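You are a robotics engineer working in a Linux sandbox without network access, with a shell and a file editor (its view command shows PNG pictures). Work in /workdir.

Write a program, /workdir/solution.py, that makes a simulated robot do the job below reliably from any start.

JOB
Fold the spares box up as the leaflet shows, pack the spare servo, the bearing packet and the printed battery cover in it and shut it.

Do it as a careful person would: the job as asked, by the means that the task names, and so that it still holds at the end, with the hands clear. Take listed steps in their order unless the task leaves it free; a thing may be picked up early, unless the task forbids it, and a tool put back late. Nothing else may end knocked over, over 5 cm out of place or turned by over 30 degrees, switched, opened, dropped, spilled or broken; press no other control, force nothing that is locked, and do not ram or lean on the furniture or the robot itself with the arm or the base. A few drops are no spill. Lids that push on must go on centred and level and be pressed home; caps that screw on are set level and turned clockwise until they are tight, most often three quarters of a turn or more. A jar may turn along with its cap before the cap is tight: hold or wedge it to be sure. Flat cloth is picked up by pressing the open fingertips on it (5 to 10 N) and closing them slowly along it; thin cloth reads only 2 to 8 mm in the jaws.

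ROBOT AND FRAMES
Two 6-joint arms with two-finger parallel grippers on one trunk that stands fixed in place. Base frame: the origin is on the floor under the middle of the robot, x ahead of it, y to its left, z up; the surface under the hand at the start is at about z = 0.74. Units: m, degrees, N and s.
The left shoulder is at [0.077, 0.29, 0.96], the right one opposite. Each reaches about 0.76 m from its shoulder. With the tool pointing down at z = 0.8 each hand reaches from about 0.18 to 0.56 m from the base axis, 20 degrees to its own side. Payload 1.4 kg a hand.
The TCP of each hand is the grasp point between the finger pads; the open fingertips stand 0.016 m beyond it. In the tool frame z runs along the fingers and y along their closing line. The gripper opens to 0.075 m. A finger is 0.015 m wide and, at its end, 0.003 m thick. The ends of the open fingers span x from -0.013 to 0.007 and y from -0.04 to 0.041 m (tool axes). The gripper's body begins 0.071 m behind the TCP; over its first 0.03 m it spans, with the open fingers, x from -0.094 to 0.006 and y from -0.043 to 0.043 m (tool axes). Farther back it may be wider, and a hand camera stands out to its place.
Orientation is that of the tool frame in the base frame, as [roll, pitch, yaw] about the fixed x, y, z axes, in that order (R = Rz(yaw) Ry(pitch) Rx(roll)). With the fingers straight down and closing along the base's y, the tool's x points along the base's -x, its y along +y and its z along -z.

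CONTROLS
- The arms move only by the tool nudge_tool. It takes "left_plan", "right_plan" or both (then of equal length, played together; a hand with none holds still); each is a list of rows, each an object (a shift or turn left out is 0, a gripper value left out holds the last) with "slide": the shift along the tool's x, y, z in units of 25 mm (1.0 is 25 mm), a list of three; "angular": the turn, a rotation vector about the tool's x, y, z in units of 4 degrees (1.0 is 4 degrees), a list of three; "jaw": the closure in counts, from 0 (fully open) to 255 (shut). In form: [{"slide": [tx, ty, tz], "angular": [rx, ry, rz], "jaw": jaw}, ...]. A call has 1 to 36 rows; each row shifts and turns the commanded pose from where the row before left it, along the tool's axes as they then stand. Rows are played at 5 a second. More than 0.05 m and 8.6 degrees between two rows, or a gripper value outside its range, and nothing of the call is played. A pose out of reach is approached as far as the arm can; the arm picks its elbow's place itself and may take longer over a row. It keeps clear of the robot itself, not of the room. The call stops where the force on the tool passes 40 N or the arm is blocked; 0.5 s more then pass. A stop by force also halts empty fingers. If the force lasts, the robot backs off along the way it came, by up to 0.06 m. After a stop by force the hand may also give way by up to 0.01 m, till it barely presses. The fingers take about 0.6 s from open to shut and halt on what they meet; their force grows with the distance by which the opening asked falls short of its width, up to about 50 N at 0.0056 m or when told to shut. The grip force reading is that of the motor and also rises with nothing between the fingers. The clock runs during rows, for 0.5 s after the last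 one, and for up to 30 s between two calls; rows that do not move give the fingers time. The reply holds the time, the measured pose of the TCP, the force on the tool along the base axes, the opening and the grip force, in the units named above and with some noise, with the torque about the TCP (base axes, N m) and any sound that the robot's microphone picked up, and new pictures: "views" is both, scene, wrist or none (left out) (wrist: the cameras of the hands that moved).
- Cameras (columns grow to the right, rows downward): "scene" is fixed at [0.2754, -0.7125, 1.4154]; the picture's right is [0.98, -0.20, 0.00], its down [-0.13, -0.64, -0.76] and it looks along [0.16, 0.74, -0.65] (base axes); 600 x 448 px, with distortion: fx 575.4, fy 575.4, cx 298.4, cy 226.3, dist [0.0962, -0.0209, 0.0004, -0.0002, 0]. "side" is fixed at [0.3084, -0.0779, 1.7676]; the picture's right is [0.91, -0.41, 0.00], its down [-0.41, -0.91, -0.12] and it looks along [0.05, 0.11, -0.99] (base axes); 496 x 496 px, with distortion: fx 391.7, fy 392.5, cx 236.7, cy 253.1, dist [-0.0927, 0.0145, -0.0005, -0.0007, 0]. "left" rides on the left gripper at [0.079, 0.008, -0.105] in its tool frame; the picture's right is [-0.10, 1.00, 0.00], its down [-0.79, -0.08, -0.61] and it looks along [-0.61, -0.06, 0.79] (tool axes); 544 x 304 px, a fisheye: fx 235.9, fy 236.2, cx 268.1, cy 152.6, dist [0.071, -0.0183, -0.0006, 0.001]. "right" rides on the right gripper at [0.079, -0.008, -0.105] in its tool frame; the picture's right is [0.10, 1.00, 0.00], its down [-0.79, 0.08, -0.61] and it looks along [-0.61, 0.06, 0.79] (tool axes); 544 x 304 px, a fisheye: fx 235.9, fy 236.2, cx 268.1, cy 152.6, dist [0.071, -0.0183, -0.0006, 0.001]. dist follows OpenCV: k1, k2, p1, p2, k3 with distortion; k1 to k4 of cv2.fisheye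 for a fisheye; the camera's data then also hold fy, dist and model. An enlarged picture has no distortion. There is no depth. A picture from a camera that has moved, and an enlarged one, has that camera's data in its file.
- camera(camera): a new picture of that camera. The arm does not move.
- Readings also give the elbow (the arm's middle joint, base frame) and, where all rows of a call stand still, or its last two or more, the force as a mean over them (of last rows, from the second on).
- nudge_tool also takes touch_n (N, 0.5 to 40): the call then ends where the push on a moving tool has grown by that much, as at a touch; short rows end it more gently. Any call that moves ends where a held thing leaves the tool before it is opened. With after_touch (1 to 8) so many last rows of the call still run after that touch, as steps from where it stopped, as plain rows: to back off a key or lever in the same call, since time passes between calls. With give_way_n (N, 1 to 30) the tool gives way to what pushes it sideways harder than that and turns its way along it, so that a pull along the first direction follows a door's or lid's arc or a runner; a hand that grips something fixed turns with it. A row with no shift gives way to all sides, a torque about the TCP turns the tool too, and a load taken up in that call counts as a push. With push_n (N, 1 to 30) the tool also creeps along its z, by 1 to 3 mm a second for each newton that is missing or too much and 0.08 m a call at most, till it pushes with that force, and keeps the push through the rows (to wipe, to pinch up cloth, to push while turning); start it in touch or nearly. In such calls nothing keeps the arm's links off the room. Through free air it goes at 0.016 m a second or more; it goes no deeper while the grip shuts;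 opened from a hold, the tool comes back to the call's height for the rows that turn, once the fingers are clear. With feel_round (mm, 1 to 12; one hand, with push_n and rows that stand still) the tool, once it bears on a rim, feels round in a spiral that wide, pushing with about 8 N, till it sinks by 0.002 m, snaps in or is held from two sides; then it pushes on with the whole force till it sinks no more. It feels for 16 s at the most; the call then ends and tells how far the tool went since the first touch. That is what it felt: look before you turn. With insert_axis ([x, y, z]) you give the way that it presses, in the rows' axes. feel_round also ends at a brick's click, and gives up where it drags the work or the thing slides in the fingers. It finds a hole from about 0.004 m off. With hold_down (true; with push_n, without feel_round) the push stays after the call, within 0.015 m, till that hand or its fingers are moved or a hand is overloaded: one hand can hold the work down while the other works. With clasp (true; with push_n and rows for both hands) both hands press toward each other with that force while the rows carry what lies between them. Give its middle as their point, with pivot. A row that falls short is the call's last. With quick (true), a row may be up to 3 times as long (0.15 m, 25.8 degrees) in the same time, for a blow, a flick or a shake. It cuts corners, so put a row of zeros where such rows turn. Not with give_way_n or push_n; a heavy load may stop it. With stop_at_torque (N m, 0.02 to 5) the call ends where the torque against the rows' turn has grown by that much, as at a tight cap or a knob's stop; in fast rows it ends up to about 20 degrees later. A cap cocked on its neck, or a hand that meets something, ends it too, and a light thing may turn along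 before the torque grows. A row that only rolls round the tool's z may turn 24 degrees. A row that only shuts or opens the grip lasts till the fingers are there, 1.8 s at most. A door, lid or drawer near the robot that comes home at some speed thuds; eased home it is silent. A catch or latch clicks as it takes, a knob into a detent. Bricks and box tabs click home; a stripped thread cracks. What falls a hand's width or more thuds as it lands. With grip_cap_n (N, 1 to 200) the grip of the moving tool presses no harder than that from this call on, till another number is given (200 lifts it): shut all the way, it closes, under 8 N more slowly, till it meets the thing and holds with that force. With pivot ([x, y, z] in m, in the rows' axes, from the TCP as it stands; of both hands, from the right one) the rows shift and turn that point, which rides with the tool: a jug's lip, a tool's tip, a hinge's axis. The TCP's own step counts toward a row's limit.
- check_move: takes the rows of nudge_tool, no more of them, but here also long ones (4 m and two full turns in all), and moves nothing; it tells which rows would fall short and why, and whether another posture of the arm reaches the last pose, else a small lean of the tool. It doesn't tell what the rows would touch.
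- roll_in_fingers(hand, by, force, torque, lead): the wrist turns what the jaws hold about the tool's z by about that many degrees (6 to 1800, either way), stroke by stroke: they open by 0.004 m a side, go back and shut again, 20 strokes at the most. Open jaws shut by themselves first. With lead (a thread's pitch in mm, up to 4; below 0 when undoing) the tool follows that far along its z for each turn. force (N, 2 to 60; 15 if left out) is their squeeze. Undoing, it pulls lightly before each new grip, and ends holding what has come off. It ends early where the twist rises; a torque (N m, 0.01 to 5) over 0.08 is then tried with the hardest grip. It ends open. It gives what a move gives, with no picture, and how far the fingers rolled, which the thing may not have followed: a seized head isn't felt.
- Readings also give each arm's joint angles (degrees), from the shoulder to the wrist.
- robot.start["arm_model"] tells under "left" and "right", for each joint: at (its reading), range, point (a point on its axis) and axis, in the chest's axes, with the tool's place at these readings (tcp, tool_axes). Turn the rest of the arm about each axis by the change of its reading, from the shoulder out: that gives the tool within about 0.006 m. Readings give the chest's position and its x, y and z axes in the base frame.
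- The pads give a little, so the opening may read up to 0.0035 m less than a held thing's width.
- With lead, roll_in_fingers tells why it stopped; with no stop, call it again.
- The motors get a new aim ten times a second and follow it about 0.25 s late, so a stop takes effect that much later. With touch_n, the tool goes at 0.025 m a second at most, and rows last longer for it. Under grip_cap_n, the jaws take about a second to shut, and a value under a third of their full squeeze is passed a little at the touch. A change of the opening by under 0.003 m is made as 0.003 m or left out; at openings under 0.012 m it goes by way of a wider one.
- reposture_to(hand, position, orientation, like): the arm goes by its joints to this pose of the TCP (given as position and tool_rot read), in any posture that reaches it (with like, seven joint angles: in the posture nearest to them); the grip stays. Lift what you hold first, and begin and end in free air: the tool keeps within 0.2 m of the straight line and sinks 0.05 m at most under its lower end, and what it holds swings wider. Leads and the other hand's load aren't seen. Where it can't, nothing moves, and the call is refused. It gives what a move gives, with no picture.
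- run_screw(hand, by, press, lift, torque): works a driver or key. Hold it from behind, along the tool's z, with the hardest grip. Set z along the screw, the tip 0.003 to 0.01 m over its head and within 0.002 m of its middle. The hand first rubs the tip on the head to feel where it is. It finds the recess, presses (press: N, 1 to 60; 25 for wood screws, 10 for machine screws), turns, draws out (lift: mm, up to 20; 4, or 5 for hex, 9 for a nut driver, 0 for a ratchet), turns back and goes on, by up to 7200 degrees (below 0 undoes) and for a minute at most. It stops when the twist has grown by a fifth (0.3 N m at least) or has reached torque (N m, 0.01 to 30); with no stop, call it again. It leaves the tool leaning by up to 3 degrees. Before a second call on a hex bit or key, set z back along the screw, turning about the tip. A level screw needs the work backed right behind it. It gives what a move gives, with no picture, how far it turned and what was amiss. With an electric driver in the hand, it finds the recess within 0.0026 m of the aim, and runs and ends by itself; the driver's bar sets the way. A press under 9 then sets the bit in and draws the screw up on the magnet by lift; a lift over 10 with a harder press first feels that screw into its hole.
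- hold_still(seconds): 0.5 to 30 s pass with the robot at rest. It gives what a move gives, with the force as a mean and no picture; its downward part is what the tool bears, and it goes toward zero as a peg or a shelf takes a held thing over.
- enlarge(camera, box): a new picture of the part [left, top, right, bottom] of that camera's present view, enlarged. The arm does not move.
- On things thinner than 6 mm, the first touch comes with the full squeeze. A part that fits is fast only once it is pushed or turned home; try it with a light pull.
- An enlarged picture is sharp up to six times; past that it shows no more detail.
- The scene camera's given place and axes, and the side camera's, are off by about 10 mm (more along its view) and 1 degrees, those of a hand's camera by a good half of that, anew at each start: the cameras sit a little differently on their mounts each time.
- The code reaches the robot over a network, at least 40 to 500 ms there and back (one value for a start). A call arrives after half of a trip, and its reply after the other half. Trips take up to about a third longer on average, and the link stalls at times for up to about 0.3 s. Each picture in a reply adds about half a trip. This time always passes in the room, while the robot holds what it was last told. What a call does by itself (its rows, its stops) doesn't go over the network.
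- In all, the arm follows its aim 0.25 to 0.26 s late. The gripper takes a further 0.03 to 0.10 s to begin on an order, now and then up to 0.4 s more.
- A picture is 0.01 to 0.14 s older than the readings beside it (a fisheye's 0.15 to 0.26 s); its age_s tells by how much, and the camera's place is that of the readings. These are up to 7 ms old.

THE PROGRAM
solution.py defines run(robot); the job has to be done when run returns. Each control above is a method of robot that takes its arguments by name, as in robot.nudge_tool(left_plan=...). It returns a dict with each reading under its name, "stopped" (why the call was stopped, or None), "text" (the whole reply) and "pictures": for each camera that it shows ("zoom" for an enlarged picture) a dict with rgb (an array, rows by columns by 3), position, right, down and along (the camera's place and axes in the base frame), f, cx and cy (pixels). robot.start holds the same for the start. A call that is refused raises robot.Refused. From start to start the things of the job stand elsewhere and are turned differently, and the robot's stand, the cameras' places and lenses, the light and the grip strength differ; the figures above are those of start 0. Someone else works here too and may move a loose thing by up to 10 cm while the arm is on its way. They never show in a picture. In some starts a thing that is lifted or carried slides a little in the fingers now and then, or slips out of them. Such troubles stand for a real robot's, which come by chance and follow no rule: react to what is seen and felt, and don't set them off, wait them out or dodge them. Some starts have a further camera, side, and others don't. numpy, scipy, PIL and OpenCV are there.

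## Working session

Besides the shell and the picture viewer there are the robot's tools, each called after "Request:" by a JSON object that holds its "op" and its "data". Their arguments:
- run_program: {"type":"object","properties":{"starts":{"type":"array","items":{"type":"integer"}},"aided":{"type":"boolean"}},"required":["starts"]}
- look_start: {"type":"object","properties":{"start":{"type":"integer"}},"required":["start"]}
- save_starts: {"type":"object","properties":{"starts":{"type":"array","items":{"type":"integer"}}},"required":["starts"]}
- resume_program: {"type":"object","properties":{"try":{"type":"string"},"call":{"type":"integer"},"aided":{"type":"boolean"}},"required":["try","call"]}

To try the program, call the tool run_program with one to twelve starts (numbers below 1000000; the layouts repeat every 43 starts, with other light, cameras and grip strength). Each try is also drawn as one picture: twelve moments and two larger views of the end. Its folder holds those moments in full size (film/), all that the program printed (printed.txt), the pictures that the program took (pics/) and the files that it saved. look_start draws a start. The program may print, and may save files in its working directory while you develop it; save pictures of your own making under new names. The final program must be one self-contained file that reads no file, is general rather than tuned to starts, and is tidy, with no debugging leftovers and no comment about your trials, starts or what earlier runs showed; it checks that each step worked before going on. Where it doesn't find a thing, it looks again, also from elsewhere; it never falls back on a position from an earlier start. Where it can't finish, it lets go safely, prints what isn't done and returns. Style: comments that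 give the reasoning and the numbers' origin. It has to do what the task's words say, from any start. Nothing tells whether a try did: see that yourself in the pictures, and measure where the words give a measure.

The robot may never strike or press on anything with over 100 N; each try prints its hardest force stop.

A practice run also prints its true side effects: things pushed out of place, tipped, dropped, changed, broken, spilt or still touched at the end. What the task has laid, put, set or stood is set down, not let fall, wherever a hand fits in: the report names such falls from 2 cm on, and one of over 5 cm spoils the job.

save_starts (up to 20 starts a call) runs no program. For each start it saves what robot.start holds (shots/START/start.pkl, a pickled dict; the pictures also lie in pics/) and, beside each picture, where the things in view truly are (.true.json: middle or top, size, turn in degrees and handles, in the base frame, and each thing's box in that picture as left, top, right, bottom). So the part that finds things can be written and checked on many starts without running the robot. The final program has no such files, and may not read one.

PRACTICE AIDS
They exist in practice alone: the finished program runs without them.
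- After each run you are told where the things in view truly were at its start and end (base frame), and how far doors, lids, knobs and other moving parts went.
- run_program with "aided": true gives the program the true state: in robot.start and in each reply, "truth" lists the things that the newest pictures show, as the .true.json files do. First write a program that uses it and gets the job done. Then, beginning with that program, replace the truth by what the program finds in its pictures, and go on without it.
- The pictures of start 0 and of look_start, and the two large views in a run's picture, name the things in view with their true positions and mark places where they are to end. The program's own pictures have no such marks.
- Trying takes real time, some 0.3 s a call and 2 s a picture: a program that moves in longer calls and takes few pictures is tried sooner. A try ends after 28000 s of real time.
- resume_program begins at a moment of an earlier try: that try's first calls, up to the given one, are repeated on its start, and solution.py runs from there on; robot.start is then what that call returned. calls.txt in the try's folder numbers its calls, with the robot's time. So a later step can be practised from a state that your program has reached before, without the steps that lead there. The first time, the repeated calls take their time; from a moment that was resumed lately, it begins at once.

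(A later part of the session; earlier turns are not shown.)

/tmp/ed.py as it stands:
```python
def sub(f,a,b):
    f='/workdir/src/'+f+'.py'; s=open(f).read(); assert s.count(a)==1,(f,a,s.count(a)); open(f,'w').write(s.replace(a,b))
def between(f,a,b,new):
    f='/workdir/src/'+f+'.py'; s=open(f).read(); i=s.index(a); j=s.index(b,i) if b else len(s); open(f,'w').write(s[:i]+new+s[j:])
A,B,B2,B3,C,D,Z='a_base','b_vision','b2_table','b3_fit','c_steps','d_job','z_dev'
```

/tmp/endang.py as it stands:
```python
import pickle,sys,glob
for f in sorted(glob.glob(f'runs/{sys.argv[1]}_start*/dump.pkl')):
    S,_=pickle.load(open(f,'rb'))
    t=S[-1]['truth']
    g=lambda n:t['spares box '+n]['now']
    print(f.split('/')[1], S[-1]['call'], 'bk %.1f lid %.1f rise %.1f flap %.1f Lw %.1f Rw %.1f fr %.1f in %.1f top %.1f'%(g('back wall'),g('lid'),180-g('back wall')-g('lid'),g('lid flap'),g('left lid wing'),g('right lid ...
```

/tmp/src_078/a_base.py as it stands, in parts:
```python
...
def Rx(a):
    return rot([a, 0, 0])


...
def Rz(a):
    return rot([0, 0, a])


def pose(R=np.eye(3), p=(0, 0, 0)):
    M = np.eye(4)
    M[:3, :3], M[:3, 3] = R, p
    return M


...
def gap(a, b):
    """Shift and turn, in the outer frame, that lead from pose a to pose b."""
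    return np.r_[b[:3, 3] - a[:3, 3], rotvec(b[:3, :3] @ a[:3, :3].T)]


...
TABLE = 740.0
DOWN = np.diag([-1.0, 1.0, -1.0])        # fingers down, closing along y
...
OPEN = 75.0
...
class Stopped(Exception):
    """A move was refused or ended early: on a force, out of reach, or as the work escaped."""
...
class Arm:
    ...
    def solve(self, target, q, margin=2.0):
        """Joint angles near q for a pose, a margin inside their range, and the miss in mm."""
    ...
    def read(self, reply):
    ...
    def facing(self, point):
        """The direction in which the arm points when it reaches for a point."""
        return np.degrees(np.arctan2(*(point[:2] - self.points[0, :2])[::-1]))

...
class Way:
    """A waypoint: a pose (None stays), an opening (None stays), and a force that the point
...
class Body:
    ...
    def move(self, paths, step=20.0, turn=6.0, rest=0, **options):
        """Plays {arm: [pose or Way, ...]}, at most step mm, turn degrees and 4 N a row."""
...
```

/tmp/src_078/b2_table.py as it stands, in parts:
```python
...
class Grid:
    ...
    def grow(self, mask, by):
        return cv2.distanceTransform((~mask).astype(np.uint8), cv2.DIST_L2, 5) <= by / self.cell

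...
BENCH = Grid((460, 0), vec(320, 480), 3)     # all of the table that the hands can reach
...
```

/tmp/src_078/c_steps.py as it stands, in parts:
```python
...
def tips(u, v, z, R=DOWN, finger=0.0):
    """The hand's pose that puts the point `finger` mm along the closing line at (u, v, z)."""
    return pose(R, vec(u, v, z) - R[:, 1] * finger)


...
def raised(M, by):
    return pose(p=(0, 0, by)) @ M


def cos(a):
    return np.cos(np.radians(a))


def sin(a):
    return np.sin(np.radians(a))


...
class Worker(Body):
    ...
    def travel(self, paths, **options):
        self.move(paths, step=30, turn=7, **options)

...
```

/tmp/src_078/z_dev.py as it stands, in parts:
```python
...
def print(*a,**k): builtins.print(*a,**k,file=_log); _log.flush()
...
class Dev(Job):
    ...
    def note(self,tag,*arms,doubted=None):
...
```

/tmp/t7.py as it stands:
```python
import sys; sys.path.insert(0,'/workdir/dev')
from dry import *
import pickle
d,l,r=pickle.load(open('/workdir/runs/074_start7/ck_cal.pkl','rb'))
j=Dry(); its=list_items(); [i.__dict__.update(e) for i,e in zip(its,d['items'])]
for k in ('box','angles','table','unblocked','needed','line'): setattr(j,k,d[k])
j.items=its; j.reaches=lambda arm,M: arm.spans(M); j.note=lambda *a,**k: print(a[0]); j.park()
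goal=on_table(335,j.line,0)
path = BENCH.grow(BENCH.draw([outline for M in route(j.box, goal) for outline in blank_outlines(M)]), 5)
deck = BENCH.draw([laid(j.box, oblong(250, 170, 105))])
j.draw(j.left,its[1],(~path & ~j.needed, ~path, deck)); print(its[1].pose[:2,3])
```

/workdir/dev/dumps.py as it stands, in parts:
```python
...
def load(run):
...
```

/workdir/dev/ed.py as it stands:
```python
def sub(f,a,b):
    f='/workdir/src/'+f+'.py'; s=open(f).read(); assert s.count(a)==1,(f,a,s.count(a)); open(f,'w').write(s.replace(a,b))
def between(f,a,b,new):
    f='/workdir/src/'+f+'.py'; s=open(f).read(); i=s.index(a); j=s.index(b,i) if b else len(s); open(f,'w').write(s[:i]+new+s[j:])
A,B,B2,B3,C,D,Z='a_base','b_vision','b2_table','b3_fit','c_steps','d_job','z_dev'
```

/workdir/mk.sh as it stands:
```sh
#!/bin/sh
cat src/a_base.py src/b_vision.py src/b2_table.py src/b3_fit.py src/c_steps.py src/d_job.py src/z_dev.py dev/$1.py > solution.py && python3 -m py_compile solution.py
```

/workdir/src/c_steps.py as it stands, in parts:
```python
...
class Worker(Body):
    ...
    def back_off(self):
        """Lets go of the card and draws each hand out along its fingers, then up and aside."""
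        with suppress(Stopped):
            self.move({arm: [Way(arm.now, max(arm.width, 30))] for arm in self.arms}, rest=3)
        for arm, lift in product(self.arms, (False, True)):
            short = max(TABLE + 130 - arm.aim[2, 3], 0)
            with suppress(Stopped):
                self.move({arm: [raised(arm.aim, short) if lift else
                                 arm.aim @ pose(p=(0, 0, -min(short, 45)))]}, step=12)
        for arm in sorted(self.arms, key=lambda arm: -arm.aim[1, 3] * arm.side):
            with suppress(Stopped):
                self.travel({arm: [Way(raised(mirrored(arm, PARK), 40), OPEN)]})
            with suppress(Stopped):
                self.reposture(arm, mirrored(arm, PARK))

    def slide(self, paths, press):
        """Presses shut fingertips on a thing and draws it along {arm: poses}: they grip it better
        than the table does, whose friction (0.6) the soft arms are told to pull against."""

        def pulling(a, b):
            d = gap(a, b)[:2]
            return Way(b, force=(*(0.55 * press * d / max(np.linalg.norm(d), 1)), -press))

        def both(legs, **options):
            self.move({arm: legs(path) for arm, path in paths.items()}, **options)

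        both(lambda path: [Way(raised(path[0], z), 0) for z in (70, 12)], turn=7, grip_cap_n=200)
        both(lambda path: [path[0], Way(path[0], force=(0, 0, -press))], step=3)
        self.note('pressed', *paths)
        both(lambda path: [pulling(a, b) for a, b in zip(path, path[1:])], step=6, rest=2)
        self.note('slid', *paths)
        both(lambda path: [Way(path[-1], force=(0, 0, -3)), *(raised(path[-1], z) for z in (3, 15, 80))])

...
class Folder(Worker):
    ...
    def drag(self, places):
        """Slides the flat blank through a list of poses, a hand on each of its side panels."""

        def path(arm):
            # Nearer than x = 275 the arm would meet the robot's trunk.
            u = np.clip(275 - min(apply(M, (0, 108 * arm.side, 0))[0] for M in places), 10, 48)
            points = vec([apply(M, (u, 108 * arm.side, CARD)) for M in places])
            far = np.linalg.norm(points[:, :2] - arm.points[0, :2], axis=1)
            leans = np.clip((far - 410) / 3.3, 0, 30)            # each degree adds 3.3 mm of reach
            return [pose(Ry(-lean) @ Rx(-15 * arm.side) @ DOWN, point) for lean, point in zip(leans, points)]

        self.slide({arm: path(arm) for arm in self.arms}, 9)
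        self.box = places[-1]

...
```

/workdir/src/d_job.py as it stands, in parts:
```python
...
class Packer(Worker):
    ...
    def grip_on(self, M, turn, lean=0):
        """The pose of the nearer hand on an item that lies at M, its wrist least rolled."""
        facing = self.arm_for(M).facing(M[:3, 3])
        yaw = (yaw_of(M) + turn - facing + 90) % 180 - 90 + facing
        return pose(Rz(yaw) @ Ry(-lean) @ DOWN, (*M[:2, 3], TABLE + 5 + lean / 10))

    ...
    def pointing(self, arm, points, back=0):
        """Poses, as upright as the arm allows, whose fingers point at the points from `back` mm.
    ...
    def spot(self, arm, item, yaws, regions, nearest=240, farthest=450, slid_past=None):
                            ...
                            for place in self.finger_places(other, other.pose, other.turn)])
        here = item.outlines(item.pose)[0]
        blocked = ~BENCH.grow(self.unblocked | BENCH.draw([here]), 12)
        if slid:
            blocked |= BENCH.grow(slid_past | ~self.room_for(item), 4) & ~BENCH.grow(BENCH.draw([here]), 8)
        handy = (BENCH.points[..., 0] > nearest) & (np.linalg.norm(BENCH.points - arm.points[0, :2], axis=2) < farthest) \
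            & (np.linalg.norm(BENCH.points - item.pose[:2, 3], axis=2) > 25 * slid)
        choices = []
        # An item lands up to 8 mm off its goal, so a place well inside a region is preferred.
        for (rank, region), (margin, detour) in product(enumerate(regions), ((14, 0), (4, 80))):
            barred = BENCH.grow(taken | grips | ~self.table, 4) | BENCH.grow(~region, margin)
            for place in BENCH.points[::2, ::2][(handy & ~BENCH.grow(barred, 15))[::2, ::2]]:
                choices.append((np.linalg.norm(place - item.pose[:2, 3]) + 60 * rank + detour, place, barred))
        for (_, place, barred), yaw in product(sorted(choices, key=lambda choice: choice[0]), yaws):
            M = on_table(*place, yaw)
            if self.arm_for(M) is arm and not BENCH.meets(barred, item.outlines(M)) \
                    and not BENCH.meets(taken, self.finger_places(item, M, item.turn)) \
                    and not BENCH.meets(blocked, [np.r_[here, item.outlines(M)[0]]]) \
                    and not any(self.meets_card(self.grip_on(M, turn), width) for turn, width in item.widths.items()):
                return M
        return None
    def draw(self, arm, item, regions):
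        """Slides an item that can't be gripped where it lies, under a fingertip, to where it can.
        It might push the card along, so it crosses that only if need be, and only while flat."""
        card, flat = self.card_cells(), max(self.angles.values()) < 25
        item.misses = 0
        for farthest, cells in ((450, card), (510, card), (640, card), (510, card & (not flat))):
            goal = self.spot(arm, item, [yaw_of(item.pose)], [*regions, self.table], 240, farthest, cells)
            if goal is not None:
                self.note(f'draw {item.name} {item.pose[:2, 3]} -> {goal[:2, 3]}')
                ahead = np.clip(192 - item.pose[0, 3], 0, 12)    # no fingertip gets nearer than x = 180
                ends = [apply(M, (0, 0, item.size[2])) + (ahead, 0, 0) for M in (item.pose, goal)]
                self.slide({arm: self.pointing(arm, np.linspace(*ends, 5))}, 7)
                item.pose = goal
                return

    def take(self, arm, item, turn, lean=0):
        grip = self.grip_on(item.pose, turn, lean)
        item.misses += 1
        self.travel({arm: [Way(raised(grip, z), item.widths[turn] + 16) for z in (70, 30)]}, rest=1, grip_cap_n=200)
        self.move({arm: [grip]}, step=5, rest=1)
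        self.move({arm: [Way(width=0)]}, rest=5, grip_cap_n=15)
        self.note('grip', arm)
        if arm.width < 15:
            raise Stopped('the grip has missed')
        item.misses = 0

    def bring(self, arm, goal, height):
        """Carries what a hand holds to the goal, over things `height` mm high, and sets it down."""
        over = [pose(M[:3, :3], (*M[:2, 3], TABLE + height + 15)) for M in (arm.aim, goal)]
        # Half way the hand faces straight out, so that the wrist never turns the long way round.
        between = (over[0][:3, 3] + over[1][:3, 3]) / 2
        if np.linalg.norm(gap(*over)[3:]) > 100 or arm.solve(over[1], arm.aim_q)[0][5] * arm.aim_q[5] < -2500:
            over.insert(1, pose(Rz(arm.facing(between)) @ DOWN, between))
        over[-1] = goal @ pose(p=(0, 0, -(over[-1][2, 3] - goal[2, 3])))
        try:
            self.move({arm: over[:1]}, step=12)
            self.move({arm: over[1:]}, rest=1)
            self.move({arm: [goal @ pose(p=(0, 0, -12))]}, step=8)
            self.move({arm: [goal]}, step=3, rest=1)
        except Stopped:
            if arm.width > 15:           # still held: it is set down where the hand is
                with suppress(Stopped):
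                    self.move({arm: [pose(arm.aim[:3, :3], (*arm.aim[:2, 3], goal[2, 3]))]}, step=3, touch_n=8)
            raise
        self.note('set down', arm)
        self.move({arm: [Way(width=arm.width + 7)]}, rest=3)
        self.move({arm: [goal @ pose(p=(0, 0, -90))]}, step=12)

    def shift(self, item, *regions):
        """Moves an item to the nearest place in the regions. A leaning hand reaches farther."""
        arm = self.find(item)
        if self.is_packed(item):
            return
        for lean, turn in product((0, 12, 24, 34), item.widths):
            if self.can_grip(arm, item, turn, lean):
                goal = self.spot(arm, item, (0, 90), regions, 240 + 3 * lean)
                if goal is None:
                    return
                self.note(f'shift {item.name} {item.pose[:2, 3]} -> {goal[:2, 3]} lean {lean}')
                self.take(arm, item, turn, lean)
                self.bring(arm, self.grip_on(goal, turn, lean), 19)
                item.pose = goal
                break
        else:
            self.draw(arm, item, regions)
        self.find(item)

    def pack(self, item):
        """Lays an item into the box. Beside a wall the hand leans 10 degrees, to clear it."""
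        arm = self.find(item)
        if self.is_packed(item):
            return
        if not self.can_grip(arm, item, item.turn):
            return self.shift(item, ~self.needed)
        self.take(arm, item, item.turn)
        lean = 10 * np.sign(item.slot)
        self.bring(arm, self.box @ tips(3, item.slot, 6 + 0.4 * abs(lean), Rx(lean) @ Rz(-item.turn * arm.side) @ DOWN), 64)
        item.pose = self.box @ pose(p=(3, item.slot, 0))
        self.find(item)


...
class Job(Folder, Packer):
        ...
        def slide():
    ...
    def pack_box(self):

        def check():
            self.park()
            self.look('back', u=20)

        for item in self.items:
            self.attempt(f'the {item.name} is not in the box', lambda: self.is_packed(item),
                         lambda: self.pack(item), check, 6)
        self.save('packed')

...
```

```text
truly, at the start (base frame, m): spares box middle [0.36, 0.077, 0.741], turned -84.0 degrees; spare servo middle [0.261, 0.242, 0.75], turned 43.0 degrees; spares box inside top [0.362, 0.077, 0.742], turned -84.0 degrees; bearing packet middle [0.441, 0.234, 0.751], turned -147.0 degrees; printed battery cover middle [0.469, -0.127, 0.749], turned 129.0 degrees; spares box right front ear middle [0.284, -0.045, 0.741], turned to -0.0 degrees (shut 90.0, open 0.0); spares box left side middle [0.348, 0.19, 0.741], turned to -0.0 degrees (shut 90.0, open 0.0); spares box left front ear middle [0.26, 0.179, 0.741], turned to 0.0 degrees (shut 90.0, open 0.0); spares box right side middle [0.373, -0.035, 0.741], turned to 0.0 degrees (shut 90.0, open 0.0); spares box wall top middle [0.242, 0.064, 0.741], turned to -0.0 degrees (shut 90.0, open 0.0); spares box front wall middle [0.272, 0.067, 0.741], turned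 to -0.0 degrees (shut 90.0, open 0.0); spares box inner wall middle [0.214, 0.061, 0.741], turned to -0.0 degrees (shut 90.0, open 0.0); spares box left back ear middle [0.436, 0.199, 0.741], turned to -0.0 degrees (shut 90.0, open 0.0); white tray middle [0.415, 0.405, 0.758], turned -90.0 degrees; spares box right back ear middle [0.461, -0.025, 0.741], turned to 0.0 degrees (shut 90.0, open 0.0); spares box back wall middle [0.449, 0.087, 0.741], turned to 0.0 degrees (shut 90.0, open 0.0)
truly, at the end (base frame, m): spares box middle [0.383, 0.002, 0.741], turned -89.0 degrees; spare servo middle [0.385, 0.052, 0.752], turned -1.0 degrees; bearing packet middle [0.388, 0.006, 0.751], turned -180.0 degrees; printed battery cover middle [0.39, -0.044, 0.751], turned 91.0 degrees; orange plug middle [0.295, -0.262, 0.746], turned -90.0 degrees; red plug middle [0.385, -0.262, 0.746], turned -90.0 degrees; blue plug middle [0.34, -0.382, 0.746], turned -90.0 degrees; yellow plug middle [0.25, -0.382, 0.746], turned -90.0 degrees; white tray middle [0.415, 0.405, 0.758], turned -90.0 degrees; spares box left side middle [0.382, 0.088, 0.768], turned to 91.0 degrees (shut 90.0, open 0.0); spares box left lid wing middle [0.385, 0.083, 0.772], turned to 95.1 degrees (shut 90.0, open 0.0); spares box right side middle [0.385, -0.084, 0.768], turned to 90.4 degrees (shut 90.0, open 0.0); spares box right lid wing middle [0.388, -0.079, 0.772], turned to 95.2 degrees (shut 90.0, open 0.0); spares box left front ear middle [0.322, 0.057, 0.767], turned to 89.6 degrees (shut 90.0, open 0.0); spares box right front ear middle [0.324, -0.055, 0.768], turned to 89.6 degrees (shut 90.0, open 0.0); spares box wall top middle [0.323, 0.001, 0.795], turned to 87.4 degrees (shut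 90.0, open 0.0)
truly, parts that move: spares box right front ear turns from 90 (shut) to 0 (open) degrees: -0 at the start, -72.9 to 162.5 on the way, 89.6 at the end; spares box left side turns from 90 (shut) to 0 (open) degrees: -0 at the start, -0 to 162.9 on the way, 91 at the end; spares box left front ear turns from 90 (shut) to 0 (open) degrees: 0 at the start, -72.1 to 163.2 on the way, 89.6 at the end; spares box right side turns from 90 (shut) to 0 (open) degrees: 0 at the start, 0 to 163.2 on the way, 90.4 at the end; spares box wall top turns from 90 (shut) to 0 (open) degrees: -0 at the start, -0 to 100.1 on the way, 87.4 at the end; spares box front wall turns from 90 (shut) to 0 (open) degrees: -0 at the start, -0.1 to 90.4 on the way, 89.5 at the end; spares box inner wall turns from 90 (shut) to 0 (open) degrees: -0 at the start, -0 to 107.2 on the way, 91.8 at the end; spares box left back ear turns from 90 (shut) to 0 (open) degrees: -0 at the start, -74.9 to 172 on the way, 89.9 at the end

start 60: the program ran to its end; ended at 949 s after 391 calls; force stops 0; side effects: none; picture: runs/078_start60/film.png
truly, at the start (base frame, m): spares box middle [0.362, 0.011, 0.741], turned -118.0 degrees; spare servo middle [0.54, 0.193, 0.75], turned 170.0 degrees; spares box inside top [0.363, 0.011, 0.742], turned -118.0 degrees; bearing packet middle [0.46, 0.192, 0.749], turned -119.0 degrees; printed battery cover middle [0.383, -0.212, 0.749], turned -94.0 degrees; spares box left front ear middle [0.337, 0.153, 0.741], turned to -0.0 degrees (shut 90.0, open 0.0); spares box left side middle [0.416, 0.111, 0.741], turned to -0.0 degrees (shut 90.0, open 0.0); spares box front wall middle [0.284, 0.053, 0.741], turned to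 -0.0 degrees (shut 90.0, open 0.0); spares box wall top middle [0.258, 0.067, 0.741], turned to -0.0 degrees (shut 90.0, open 0.0); spares box right side middle [0.309, -0.088, 0.741], turned to -0.0 degrees (shut 90.0, open 0.0); spares box right front ear middle [0.231, -0.046, 0.741], turned to -0.0 degrees (shut 90.0, open 0.0); spares box inner wall middle [0.232, 0.081, 0.741], turned to -0.0 degrees (shut 90.0, open 0.0); spares box left back ear middle [0.494, 0.069, 0.741], turned to 0.0 degrees (shut 90.0, open 0.0); spares box right back ear middle [0.387, -0.13, 0.741], turned to 0.0 degrees (shut 90.0, open 0.0); white tray middle [0.415, 0.355, 0.758], turned -90.0 degrees; spares box back wall middle [0.441, -0.031, 0.741], turned to -0.0 degrees (shut 90.0, open 0.0)
truly, at the end (base frame, m): spares box middle [0.387, 0.01, 0.741], turned -92.0 degrees; spare servo middle [0.396, 0.058, 0.752], turned 175.0 degrees; bearing packet middle [0.39, 0.012, 0.751], turned 177.0 degrees; printed battery cover middle [0.394, -0.036, 0.751], turned -93.0 degrees; orange plug middle [0.295, -0.312, 0.746], turned -90.0 degrees; red plug middle [0.385, -0.312, 0.746], turned -90.0 degrees; white tray middle [0.415, 0.355, 0.758], turned -90.0 degrees; blue plug middle [0.34, -0.432, 0.746], turned -90.0 degrees; yellow plug middle [0.25, -0.432, 0.746], turned -90.0 degrees; spares box left side middle [0.39, 0.096, 0.768], turned to 90.4 degrees (shut 90.0, open 0.0); spares box left lid wing middle [0.393, 0.091, 0.772], turned to 93.9 degrees (shut 90.0, open 0.0); spares box right side middle [0.384, -0.075, 0.768], turned to 90.8 degrees (shut 90.0, open 0.0); spares box left front ear middle [0.329, 0.069, 0.768], turned to 89.6 degrees (shut 90.0, open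 0.0); spares box right lid wing middle [0.388, -0.071, 0.772], turned to 94.2 degrees (shut 90.0, open 0.0); spares box right front ear middle [0.326, -0.044, 0.767], turned to 89.6 degrees (shut 90.0, open 0.0); spares box wall top middle [0.327, 0.012, 0.795], turned to 86.9 degrees (shut 90.0, open 0.0)
truly, parts that move: spares box left front ear turns from 90 (shut) to 0 (open) degrees: -0 at the start, -59.4 to 163.8 on the way, 89.6 at the end; spares box left side turns from 90 (shut) to 0 (open) degrees: -0 at the start, -0 to 159.4 on the way, 90.4 at the end; spares box front wall turns from 90 (shut) to 0 (open) degrees: -0 at the start, -0.1 to 90.5 on the way, 89.5 at the end; spares box wall top turns from 90 (shut) to 0 (open) degrees: -0 at the start, -0 to 101.3 on the way, 86.9 at the end; spares box right side turns from 90 (shut) to 0 (open) degrees: -0 at the start, -0 to 162.9 on the way, 90.8 at the end; spares box right front ear turns from 90 (shut) to 0 (open) degrees: -0 at the start, -72 to 162.8 on the way, 89.6 at the end; spares box inner wall turns from 90 (shut) to 0 (open) degrees: -0 at the start, -0 to 108.7 on the way, 92.4 at the end; spares box left back ear turns from 90 (shut) to 0 (open) degrees: 0 at the start, -59.4 to 172 on the way, 89.5 at the end

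start 106: the program ran to its end; ended at 1194 s after 484 calls; force stops 0; side effects: none; picture: runs/078_start106/film.png
truly, at the start (base frame, m): spares box middle [0.391, -0.121, 0.741], turned -118.0 degrees; spare servo middle [0.272, 0.094, 0.75], turned -117.0 degrees; spares box inside top [0.392, -0.121, 0.742], turned -118.0 degrees; bearing packet middle [0.427, 0.081, 0.749], turned 174.0 degrees; printed battery cover middle [0.269, -0.317, 0.749], turned -43.0 degrees; spares box left front ear middle [0.366, 0.021, 0.741], turned to -0.0 degrees (shut 90.0, open 0.0); spares box inner wall middle [0.261, -0.05, 0.741], turned to -0.0 degrees (shut 90.0, open 0.0); spares box wall top middle [0.287, -0.064, 0.741], turned to -0.0 degrees (shut 90.0, open 0.0); spares box front wall middle [0.312, -0.078, 0.741], turned to -0.0 degrees (shut 90.0, open 0.0); spares box left side middle [0.445, -0.021, 0.741], turned to -0.0 degrees (shut 90.0, open 0.0); white tray middle [0.365, 0.255, 0.758], turned -90.0 degrees; spares box right side middle [0.337, -0.22, 0.741], turned to -0.0 degrees (shut 90.0, open 0.0); spares box right front ear middle [0.259, -0.177, 0.741], turned to -0.0 degrees (shut 90.0, open 0.0); spares box right back ear middle [0.415, -0.262, 0.741], turned to 0.0 degrees (shut 90.0, open 0.0); spares box left back ear middle [0.522, -0.064, 0.741], turned to 0.0 degrees (shut 90.0, open 0.0); red plug middle [0.335, -0.412, 0.746], turned -90.0 degrees
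truly, at the end (base frame, m): spares box middle [0.375, -0.037, 0.741], turned -92.0 degrees; spare servo middle [0.38, 0.01, 0.752], turned -2.0 degrees; spares box inside top [0.376, -0.037, 0.742], turned -92.0 degrees; bearing packet middle [0.375, -0.034, 0.751], turned 178.0 degrees; printed battery cover middle [0.379, -0.081, 0.751], turned -92.0 degrees; white tray middle [0.365, 0.255, 0.758], turned -90.0 degrees; orange plug middle [0.245, -0.412, 0.746], turned -90.0 degrees; red plug middle [0.335, -0.412, 0.746], turned -90.0 degrees; spares box right side middle [0.371, -0.123, 0.768], turned to 90.0 degrees (shut 90.0, open 0.0); spares box right lid wing middle [0.374, -0.117, 0.775], turned to 95.1 degrees (shut 90.0, open 0.0); spares box right front ear middle [0.313, -0.091, 0.768], turned to 89.6 degrees (shut 90.0, open 0.0); black strap reel middle [0.3, 0.45, 0.755], turned -90.0 degrees; red strap reel middle [0.42, 0.44, 0.755], turned -90.0 degrees; spares box wall top middle [0.315, -0.034, 0.795], turned to 88.0 degrees (shut 90.0, open 0.0); spares box right back ear middle [0.432, -0.096, 0.768], turned to 90.3 degrees (shut 90.0, open 0.0); spares box left side middle [0.378, 0.049, 0.768], turned to 91.2 degrees (shut 90.0, open 0.0)
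truly, parts that move: spares box left front ear turns from 90 (shut) to 0 (open) degrees: -0 at the start, -64.5 to 163.2 on the way, 89.6 at the end; spares box inner wall turns from 90 (shut) to 0 (open) degrees: -0 at the start, -0 to 108.2 on the way, 91.3 at the end; spares box wall top turns from 90 (shut) to 0 (open) degrees: -0 at the start, -0 to 99.7 on the way, 88 at the end; spares box front wall turns from 90 (shut) to 0 (open) degrees: -0 at the start, -0.1 to 90.4 on the way, 89.5 at the end; spares box left side turns from 90 (shut) to 0 (open) degrees: -0 at the start, -0 to 161 on the way, 91.2 at the end; spares box right side turns from 90 (shut) to 0 (open) degrees: -0 at the start, -0 to 163.3 on the way, 90 at the end; spares box right front ear turns from 90 (shut) to 0 (open) degrees: -0 at the start, -72.8 to 161.7 on the way, 89.6 at the end; spares box right back ear turns from 90 (shut) to 0 (open) degrees: 0 at the start, -77 to 172.1 on the way, 90.3 at the end
```

```bash
cd /workdir; python3 /tmp/endang.py 078 | cut -c1-110; ./lp 0 078 | grep -vE "REACH|click|^==|^real|left the tool|DONE" | cut -c1-200; cat > /tmp/enditems.py <<'EOF'
import pickle,sys,glob,numpy as np
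for f in sorted(glob.glob(f'runs/{sys.argv[1]}_start*/dump.pkl')):
    S,_=pickle.load(open(f,'rb')); t=S[-1]['truth']; b=t['spares box']; a=np.radians(b['yaw']+90); R=np.array([[np.cos(a),np.sin(a)],[-np.sin(a),np.cos(a)]])
    print(f.split('/')[1],*[ (n.split()[-1],(R@(np.array(t[n]['centre'][:2])-b['centre'][:2])*1e3).round().tolist(),round(t[n]['centre'][2]*1e3-740),'f' if n in S[-1]['fresh'] else 'old') for n in ('printed battery cover','bearing packet','spare servo')])
EOF
python3 /tmp/enditems.py 078
```

```text
078_start106 483 bk 87.8 lid 92.4 rise -0.2 flap 87.4 Lw 95.2 Rw 95.1 fr 89.5 in 91.3 top 88.0 fresh
078_start23 438 bk 87.8 lid 92.7 rise -0.5 flap 87.1 Lw 95.6 Rw 94.4 fr 89.5 in 90.5 top 88.8 fresh
078_start30 402 bk 87.9 lid 95.1 rise -3.0 flap 84.8 Lw 93.7 Rw 94.4 fr 89.5 in 92.0 top 87.2 fresh
078_start43 389 bk 87.9 lid 95.1 rise -3.0 flap 84.8 Lw 94.7 Rw 94.8 fr 89.5 in 91.8 top 87.5 fresh
078_start44 422 bk 87.9 lid 94.8 rise -2.7 flap 85.1 Lw 94.5 Rw 94.8 fr 89.5 in 91.2 top 88.0 fresh
078_start46 374 bk 87.8 lid 92.4 rise -0.2 flap 87.5 Lw 94.9 Rw 95.2 fr 89.5 in 92.4 top 86.8 fresh
078_start51 441 bk 87.9 lid 95.1 rise -3.0 flap 84.8 Lw 94.7 Rw 94.8 fr 89.5 in 93.4 top 85.9 fresh
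078_start54 428 bk 87.9 lid 95.1 rise -3.0 flap 84.8 Lw 94.4 Rw 92.2 fr 89.5 in 92.0 top 87.2 fresh
078_start57 395 bk 87.9 lid 92.2 rise -0.1 flap 87.7 Lw 92.3 Rw 95.8 fr 89.5 in 92.3 top 86.9 fresh
078_start59 410 bk 87.9 lid 94.7 rise -2.6 flap 85.1 Lw 95.1 Rw 95.2 fr 89.5 in 91.8 top 87.4 fresh
078_start60 390 bk 87.9 lid 95.1 rise -3.0 flap 84.8 Lw 93.9 Rw 94.2 fr 89.5 in 92.4 top 86.9 fresh
078_start73 518 bk 87.9 lid 94.9 rise -2.8 flap 84.9 Lw 92.7 Rw 94.7 fr 89.5 in 92.7 top 86.5 fresh
# runs/078_start106 6 strokes, 27 looks, cal:22 placed:124 sides:164 ears:250 tipped:259 front:282 flap:332 wings:362 open:398 packed:455 shut:484 
 NOTE 39 left hand out of reach, : row 23 (row 23: the arm would meet the robot's body; short by 0.001 m and 4.0 degrees)
 NOTE 40 left hand out of reach, : row 1 (row 1: the arm would meet the robot's body; short by 0.009 m and 1.0 degrees)
 BACK OFF ['bring', 'move'] out of reach
 NOTE 48 heard: thud
# runs/078_start23 6 strokes, 27 looks, cal:22 placed:80 sides:145 ears:239 tipped:248 front:275 flap:306 wings:336 open:353 packed:410 shut:439 
# runs/078_start30 6 strokes, 25 looks, cal:22 placed:47 sides:87 ears:181 tipped:190 front:213 flap:244 wings:274 open:291 packed:374 shut:403 
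# runs/078_start43 6 strokes, 24 looks, cal:22 placed:28 sides:68 ears:154 tipped:163 front:186 flap:217 wings:247 open:264 packed:361 shut:390 
 BACK OFF ['<lambda>', 'pack'] the grip has missed
# runs/078_start44 6 strokes, 26 looks, cal:22 placed:47 sides:87 ears:181 tipped:190 front:216 flap:247 wings:277 open:294 packed:394 shut:423 
# runs/078_start46 6 strokes, 25 looks, cal:22 placed:28 sides:68 ears:162 tipped:171 front:194 flap:225 wings:255 open:289 packed:346 shut:375 
# runs/078_start51 6 strokes, 27 looks, cal:22 placed:88 sides:128 ears:222 tipped:231 front:254 flap:285 wings:315 open:332 packed:413 shut:442 
# runs/078_start54 6 strokes, 25 looks, cal:22 placed:84 sides:124 ears:210 tipped:219 front:242 flap:273 wings:303 open:320 packed:400 shut:429 
# runs/078_start57 6 strokes, 24 looks, cal:22 placed:47 sides:87 ears:173 tipped:182 front:208 flap:239 wings:269 open:286 packed:367 shut:396 
# runs/078_start59 5 strokes, 25 looks, cal:22 placed:63 sides:98 ears:192 tipped:201 front:227 flap:258 wings:288 open:305 packed:382 shut:411 
 BACK OFF ['bring', 'move'] stopped in row 7 (left hand): 
# runs/078_start60 6 strokes, 24 looks, cal:22 placed:47 sides:87 ears:173 tipped:182 front:205 flap:236 wings:266 open:283 packed:362 shut:391 
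# runs/078_start73 6 strokes, 30 looks, cal:22 placed:66 sides:106 ears:200 tipped:209 front:232 flap:263 wings:293 open:310 packed:490 shut:519 
078_start106 ('cover', [6.0, -44.0], 11, 'f') ('packet', [-0.0, 3.0], 11, 'f') ('servo', [3.0, 47.0], 12, 'f')
078_start23 ('cover', [4.0, -47.0], 11, 'f') ('packet', [4.0, 1.0], 11, 'f') ('servo', [1.0, 48.0], 12, 'f')
078_start30 ('cover', [-0.0, -44.0], 11, 'f') ('packet', [0.0, 2.0], 11, 'f') ('servo', [5.0, 49.0], 12, 'f')
078_start43 ('cover', [3.0, -45.0], 11, 'f') ('packet', [-0.0, 2.0], 11, 'f') ('servo', [5.0, 52.0], 12, 'f')
078_start44 ('cover', [4.0, -45.0], 11, 'f') ('packet', [3.0, 4.0], 11, 'f') ('servo', [6.0, 49.0], 12, 'f')
078_start46 ('cover', [6.0, -44.0], 11, 'f') ('packet', [4.0, 1.0], 11, 'f') ('servo', [4.0, 48.0], 12, 'f')
078_start51 ('cover', [2.0, -45.0], 11, 'f') ('packet', [1.0, 2.0], 11, 'f') ('servo', [4.0, 48.0], 12, 'f')
078_start54 ('cover', [4.0, -50.0], 11, 'f') ('packet', [1.0, 2.0], 11, 'f') ('servo', [6.0, 48.0], 12, 'f')
078_start57 ('cover', [1.0, -46.0], 11, 'f') ('packet', [3.0, 0.0], 11, 'f') ('servo', [5.0, 48.0], 12, 'f')
078_start59 ('cover', [6.0, -46.0], 11, 'f') ('packet', [5.0, 4.0], 11, 'f') ('servo', [3.0, 50.0], 12, 'f')
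078_start60 ('cover', [9.0, -46.0], 11, 'f') ('packet', [3.0, 2.0], 11, 'f') ('servo', [7.0, 48.0], 12, 'f')
078_start73 ('cover', [-0.0, -46.0], 11, 'f') ('packet', [0.0, 3.0], 11, 'f') ('servo', [4.0, 47.0], 12, 'f')
```

```bash
cd /workdir && sed -n '/== cal/,/== placed/p' runs/078_start106/log.txt | ./sq 170; echo; grep -B4 -A5 "BACK OFF" runs/078_start59/log.txt | ./sq 170; echo; sed -n '/== open/,/== packed/p' runs/078_start73/log.txt | ./sq 130
```

```text
== cal 22 t=68.9 [1 0 0] [-1 -1 -1]
24 pressed |L[5 108 4] w0 F[-1 1 13] |R[8 -110 -1] w0 F[-1 -1 11]
25 slid db[-50 43 21] |L[-12 109 1] lag[3 -7 0] w0 F[6 -1 10] |R[7 -104 0] lag[9 -8 1] w0 F[0 -3 9]
27 LOOK m0.05 ;
31 servo [267 100] -126 e[-2 -1]-1
34 shift servo [266.6 100.2] -> [320 96] lean 24
37 grip |L[-98 168 3] lag[3 -2 5] w36 F[-2 0 1]
 NOTE 39 left hand out of reach, : row 23 (row 23: the arm would meet the robot's body; short by 0.001 m and 4.0 degrees)
 NOTE 40 left hand out of reach, : row 1 (row 1: the arm would meet the robot's body; short by 0.009 m and 1.0 degrees)
 BACK OFF ['bring', 'move'] out of reach
 NOTE 48 heard: thud
52 servo [285 101] -6 e[1 -5]-3
52 draw servo [285.4 100.5] -> [350 90]
59 pressed |L[-77 171 20] w0 F[1 -2 10]
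60 slid |L[9 162 20] lag[-19 7 0] w0 F[-3 1 7]
64 servo [366 84] -3 e[1 -4]-0
67 servo [365 84] -3 e[0 -3]-0
68 shift servo [365 84.4] -> [356 90] lean 0
71 grip |L[4 164 2] w41 F[0 0 2]
75 set down |L[-6 170 2] w41 F[-1 0 0]
80 servo [356 91] -2 e[1 -4]-1
83 packet [427 84] 174 e[1 0]0
84 shift bearing packet [426.7 83.8] -> [434 102] lean 0
87 grip |L[64 172 1] lag[2 -4 4] w38 F[-2 0 1]
91 set down |L[71 191 3] w38 F[-1 0 0]
96 packet [435 105] 0 e[1 -2]1
98 LOOK m0.05 ;
101 pressed |L[5 108 0] w0 F[-1 3 12] |R[8 -111 0] w0 F[-1 -1 12]
102 slid db[-1 -1 4] |L[-2 107 1] w0 F[6 1 8] |R[12 -113 0] w0 F[-6 1 10]
104 LOOK m0.04 ;
108 servo [355 92] 0 e[1 -4]1
109 shift servo [355.2 91.6] -> [284 108] lean 0
112 grip |L[7 171 2] w41 F[-1 -1 2]
116 set down |L[-64 185 3] w41 F[1 -1 3]
121 servo [281 111] -87 e[-2 0]4
123 LOOK m0.06 ;
== placed 124 t=254.2 [0 -1 0] [0 0 0]

323 LOOK m0.04 bk=32 ; db[0 -2 0]
327 servo [257 243] 42 e[1 -1]-2
331 grip db[0 -2 0] |L[-124 248 0] lag[3 -1 5] w41 F[1 0 2]
 NOTE 332 stopped in row 7 (left hand): the held thing left the tool; the commanded pose is now the 
 BACK OFF ['bring', 'move'] stopped in row 7 (left hand): 
343 LOOK m0.03 bk=31 ; db[0 -2 0]
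347 servo [270 250] 37 e[1 0]-0
351 grip db[0 -2 0] |L[-111 256 2] w40 F[0 0 3]
355 set down db[0 -2 0] |L[3 50 9] w40 F[1 -1 2]
360 servo [384 43] 0 e[3 -4]2

== open 310 t=795.7 [-1 0 1] [1 1 0]
313 cover [228 -279] 154 e[-4 1]3
317 cover [229 -279] 154 e[-3 0]3
320 draw battery cover [229.3 -279.4] -> [254 -288] db[-3 -1 0]
327 pressed db[-3 -1 0] |R[-149 -266 17] w0 F[0 0 6]
328 slid db[-3 -1 0] |R[-94 -278 17] lag[-29 5 1] w0 F[-2 0 2]
332 cover [280 -292] 154 e[-3 -1]3
334 LOOK m0.06 bk=31 ;
338 cover [281 -291] 154 e[-3 0]3
342 grip |R[-98 -278 4] w44 F[0 0 1]
346 set down bk31 |R[1 -46 10] w44 F[0 1 2]
351 cover [381 -58] -2 e[4 3]-0
353 LOOK m0.07 bk=31 ;
357 servo [243 138] 180 e[0 2]1
361 servo [242 137] 180 e[0 2]1
362 shift servo [242.4 137.5] -> [242 138] lean 0
365 grip |L[-136 152 0] lag[2 0 5] w40 F[0 0 1]
369 set down |L[-137 152 1] w40 F[1 0 1]
374 servo [242 141] 178 e[0 3]-0
376 LOOK m0.05 bk=31 ;
380 servo [243 141] 180 e[1 2]1
384 servo [242 141] 180 e[0 2]1
388 draw servo [241.5 140.6] -> [266 132]
395 pressed |L[-138 155 19] w0 F[0 0 12]
396 slid |L[-99 138 19] lag[-13 9 1] w0 F[-4 2 9]
400 servo [278 125] 177 e[-1 4]-1
402 LOOK m0.07 bk=31 ;
406 servo [279 124] 176 e[0 3]-2
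409 servo [279 124] 180 e[0 2]2
411 draw servo [279.2 123.6] -> [254 132]
418 pressed |L[-98 136 19] w0 F[0 0 12]
419 slid |L[-137 154 20] lag[14 -7 0] w0 F[4 -1 8]
423 servo [240 141] 180 e[-1 2]1
425 LOOK m0.06 bk=31 ;
429 servo [242 140] 180 e[1 2]1
433 servo [240 141] 177 e[0 3]-2
437 draw servo [240.5 141.3] -> [266 138]
444 pressed |L[-138 154 19] w0 F[0 0 11]
445 slid |L[-97 144 19] lag[-14 8 1] w0 F[-4 0 9]
449 servo [279 132] 177 e[-1 3]-1
451 LOOK m0.07 bk=31 ;
455 servo [280 131] 177 e[0 2]-1
459 grip |L[-98 144 1] lag[1 2 4] w40 F[-1 1 2]
463 set down |L[3 46 7] w40 F[0 -1 2]
468 servo [384 33] 180 e[3 1]1
470 LOOK m0.04 bk=30 ;
474 packet [372 144] 2 e[-1 0]2
478 grip |L[-5 157 0] lag[0 3 5] w56 F[1 -1 3]
482 set down |L[2 -2 4] w56 F[-1 1 4]
487 packet [380 -8] 2 e[3 4]1
489 LOOK m0.05 bk=31 ;
== packed 490 t=1042.2 [-1 3 3] [-3 1 -4]
```

```bash
cd /workdir && cat > /tmp/e4.py <<'EOF'
from ed import *
s=open(D).read()
i=s.index("    def take(self, arm, item, turn, lean=0):"); j=s.index("    def shift(self, item, *regions):")
s=s[:i]+'''    def take(self, arm, item, turn, lean=0):
        """Grips an item. That counts as a miss until the item has been set down again."""
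        grip = self.grip_on(item.pose, turn, lean)
        item.misses += 1
        self.travel({arm: [Way(raised(grip, z), item.widths[turn] + 16) for z in (70, 30)]}, rest=1, grip_cap_n=200)
        self.move({arm: [grip]}, step=5, rest=1)
        self.move({arm: [Way(width=0)]}, rest=5, grip_cap_n=15)
        self.note('grip', arm)
        if arm.width < 15:
            raise Stopped('the grip has missed')

    def bring(self, arm, item, goal, height):
        """Carries a held item to the hand's goal, over things `height` mm high, and sets it down."""
        first, last = (pose(M[:3, :3], (*M[:2, 3], TABLE + height + 15)) for M in (arm.aim, goal))
        legs = [(first, 12), *((goal @ pose(p=(0, 0, -back)), step)
                               for back, step in ((last[2, 3] - goal[2, 3], 20), (12, 8), (0, 3)))]
        # Half way the hand faces straight out, so that the wrist never turns the long way round.
        if np.linalg.norm(gap(first, last)[3:]) > 100 or arm.solve(last, arm.aim_q)[0][5] * arm.aim_q[5] < -2500:
            between = (first[:3, 3] + last[:3, 3]) / 2
            legs.insert(1, (pose(Rz(arm.facing(between)) @ DOWN, between), 20))
        passed = [(arm.aim, 4)]
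        try:
            for M, step in legs:
                self.move({arm: [M]}, step=step, rest=1)
                passed.append((M, step))
        except Stopped:
            with suppress(Stopped):      # what is still held is put back the way it came
                for M, step in reversed(passed):
                    if arm.width > 15:
                        self.move({arm: [M]}, step=step, rest=1)
            raise
        self.note('set down', arm)
        self.move({arm: [Way(width=arm.width + 7)]}, rest=3)
        self.move({arm: [goal @ pose(p=(0, 0, -90))]}, step=12)
        item.misses = 0

'''+s[j:]
open(D,'w').write(s)
sub(D,"self.bring(arm, self.grip_on(goal, turn, lean), 19)","self.bring(arm, item, self.grip_on(goal, turn, lean), 19)")
sub(D,'''        self.bring(arm, self.box @ tips(3, item.slot, 6 + 0.4 * abs(lean), Rx(lean) @ Rz(-item.turn * arm.side) @ DOWN), 64)
''','''        R = Rx(lean) @ Rz(-item.turn * arm.side) @ DOWN
        self.bring(arm, item, self.box @ tips(3, item.slot, 6 + 0.4 * abs(lean), R), 64)
''')
sub(D,'''        handy = (BENCH.points[..., 0] > nearest) & (np.linalg.norm(BENCH.points - arm.points[0, :2], axis=2) < farthest) \\
            & (np.linalg.norm(BENCH.points - item.pose[:2, 3], axis=2) > 25 * slid)
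''','''        handy = (np.linalg.norm(BENCH.points - arm.points[0, :2], axis=2) < farthest) \\
            & (np.linalg.norm(BENCH.points - item.pose[:2, 3], axis=2) > 25 * slid)
''')
sub(D,'''        # An item lands up to 8 mm off its goal, so a place well inside a region is preferred.
        for (rank, region), (margin, detour) in product(enumerate(regions), ((14, 0), (4, 80))):
            barred = BENCH.grow(taken | grips | ~self.table, 4) | BENCH.grow(~region, margin)
            for place in BENCH.points[::2, ::2][(handy & ~BENCH.grow(barred, 15))[::2, ::2]]:
''','''        # An item lands up to 10 mm off its goal, so a place with that to spare is worth 80 mm.
        for (rank, region), (spare, detour) in product(enumerate(regions), ((10, 0), (0, 80))):
            barred = BENCH.grow(taken | grips | ~self.table, 4) | BENCH.grow(~region, 4 + spare)
            free = handy & (BENCH.points[..., 0] > nearest + 2 * spare) & ~BENCH.grow(barred, 15)
            for place in BENCH.points[::2, ::2][free[::2, ::2]]:
''')
sub(D,"self.slide({arm: self.pointing(arm, np.linspace(*ends, 5))}, 7)","self.slide({arm: self.pointing(arm, np.linspace(*ends, 5))}, press=7, pull=1.2)")
sub(D,"lambda: self.pack(item), check, 6)","lambda: self.pack(item), check, 8)")
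sub(C,'''    def slide(self, paths, press):
        """Presses shut fingertips on a thing and draws it along {arm: poses}: they grip it better
        than the table does, whose friction (0.6) the soft arms are told to pull against."""
''','''    def slide(self, paths, press, pull):
        """Presses shut fingertips on a thing and draws it along {arm: poses}: they grip it better
        than the table does. `pull` is the force in N with which the soft arms keep up."""
''')
sub(C,"(*(0.55 * press * d / max(np.linalg.norm(d), 1)), -press)","(*(pull * d / max(np.linalg.norm(d), 1)), -press)")
sub(C,"self.slide({arm: path(arm) for arm in self.arms}, 9)","self.slide({arm: path(arm) for arm in self.arms}, press=9, pull=5)")
sub(C,"Way(arm.now, max(arm.width, 30)) for arm in self.arms}, rest=3)" .replace("Way(arm.now, max(arm.width, 30)) for","[Way(arm.now, max(arm.width, 30))] for"),"[Way(arm.now, np.clip(arm.width + 10, 30, OPEN))] for arm in self.arms}, rest=3)")
sub(C,'"""Lets go of the card and draws','"""Lets go and draws')
EOF
cd /tmp && python3 e4.py; cd /workdir; ./mk.sh x17 && cat /tmp/t4.py | head -30 && python3 /tmp/t7.py
```

```text
import sys; sys.path.insert(0,'/workdir/dev')
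from dry import *
for line in (-80,-40,15):
    j=Dry(); j.line=line; j.box=on_table(335,line,0); j.items=[]; j.table=None; j.needed=np.zeros(BENCH.shape,bool); j.park()
    j.fold_box(); j.shut_box(); print(line,' | '.join(j.out))
draw servo [203.6 131. ] -> [242. 132.]Traceback (most recent call last):
  File "/tmp/e4.py", line 2, in <module>
    s=open(D).read()
      ~~~~^^^
FileNotFoundError: [Errno 2] No such file or directory: 'd_job'
Traceback (most recent call last):
  File "/tmp/t7.py", line 11, in <module>
    j.draw(j.left,its[1],(~path & ~j.needed, ~path, deck)); print(its[1].pose[:2,3])
    ~~~~~~^^^^^^^^^^^^^^^^^^^^^^^^^^^^^^^^^^^^^^^^^^^^^^^^
  File "<string>", line 1594, in draw
  File "<string>", line 1528, in pointing
  File "<string>", line 1528, in <genexpr>
TypeError: <lambda>() takes 2 positional arguments but 3 were given
```

```bash
cd /tmp && cat ed.py; sed -i "s#^s=open(D).read()#P='/workdir/src/d_job.py'; s=open(P).read()#; s#^open(D,'w')#open(P,'w')#" e4.py && python3 e4.py; sed -i 's/lambda arm,M: arm.spans(M)/lambda arm,M,m=9: arm.spans(M)/' t7.py; cd /workdir; ./mk.sh x17 && python3 /tmp/t7.py; diff /tmp/src_078/c_steps.py src/c_steps.py
```

```text
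def sub(f,a,b):
    f='/workdir/src/'+f+'.py'; s=open(f).read(); assert s.count(a)==1,(f,a,s.count(a)); open(f,'w').write(s.replace(a,b))
def between(f,a,b,new):
    f='/workdir/src/'+f+'.py'; s=open(f).read(); i=s.index(a); j=s.index(b,i) if b else len(s); open(f,'w').write(s[:i]+new+s[j:])
A,B,B2,B3,C,D,Z='a_base','b_vision','b2_table','b3_fit','c_steps','d_job','z_dev'
draw servo [203.6 131. ] -> [266. 132.]
pressed
slid
[266. 132.]
67c67
<         """Lets go of the card and draws each hand out along its fingers, then up and aside."""
---
>         """Lets go and draws each hand out along its fingers, then up and aside."""
69c69
<             self.move({arm: [Way(arm.now, max(arm.width, 30))] for arm in self.arms}, rest=3)
---
>             self.move({arm: [Way(arm.now, np.clip(arm.width + 10, 30, OPEN))] for arm in self.arms}, rest=3)
81c81
<     def slide(self, paths, press):
---
>     def slide(self, paths, press, pull):
83c83
<         than the table does, whose friction (0.6) the soft arms are told to pull against."""
---
>         than the table does. `pull` is the force in N with which the soft arms keep up."""
87c87
<             return Way(b, force=(*(0.55 * press * d / max(np.linalg.norm(d), 1)), -press))
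---
>             return Way(b, force=(*(pull * d / max(np.linalg.norm(d), 1)), -press))
211c211
<         self.slide({arm: path(arm) for arm in self.arms}, 9)
---
>         self.slide({arm: path(arm) for arm in self.arms}, press=9, pull=5)
```

```bash
cd /workdir && rm -rf /tmp/src_079 && cp -r src /tmp/src_079; cp /tmp/endang.py /tmp/enditems.py dev/
```

```text
(no output)
```

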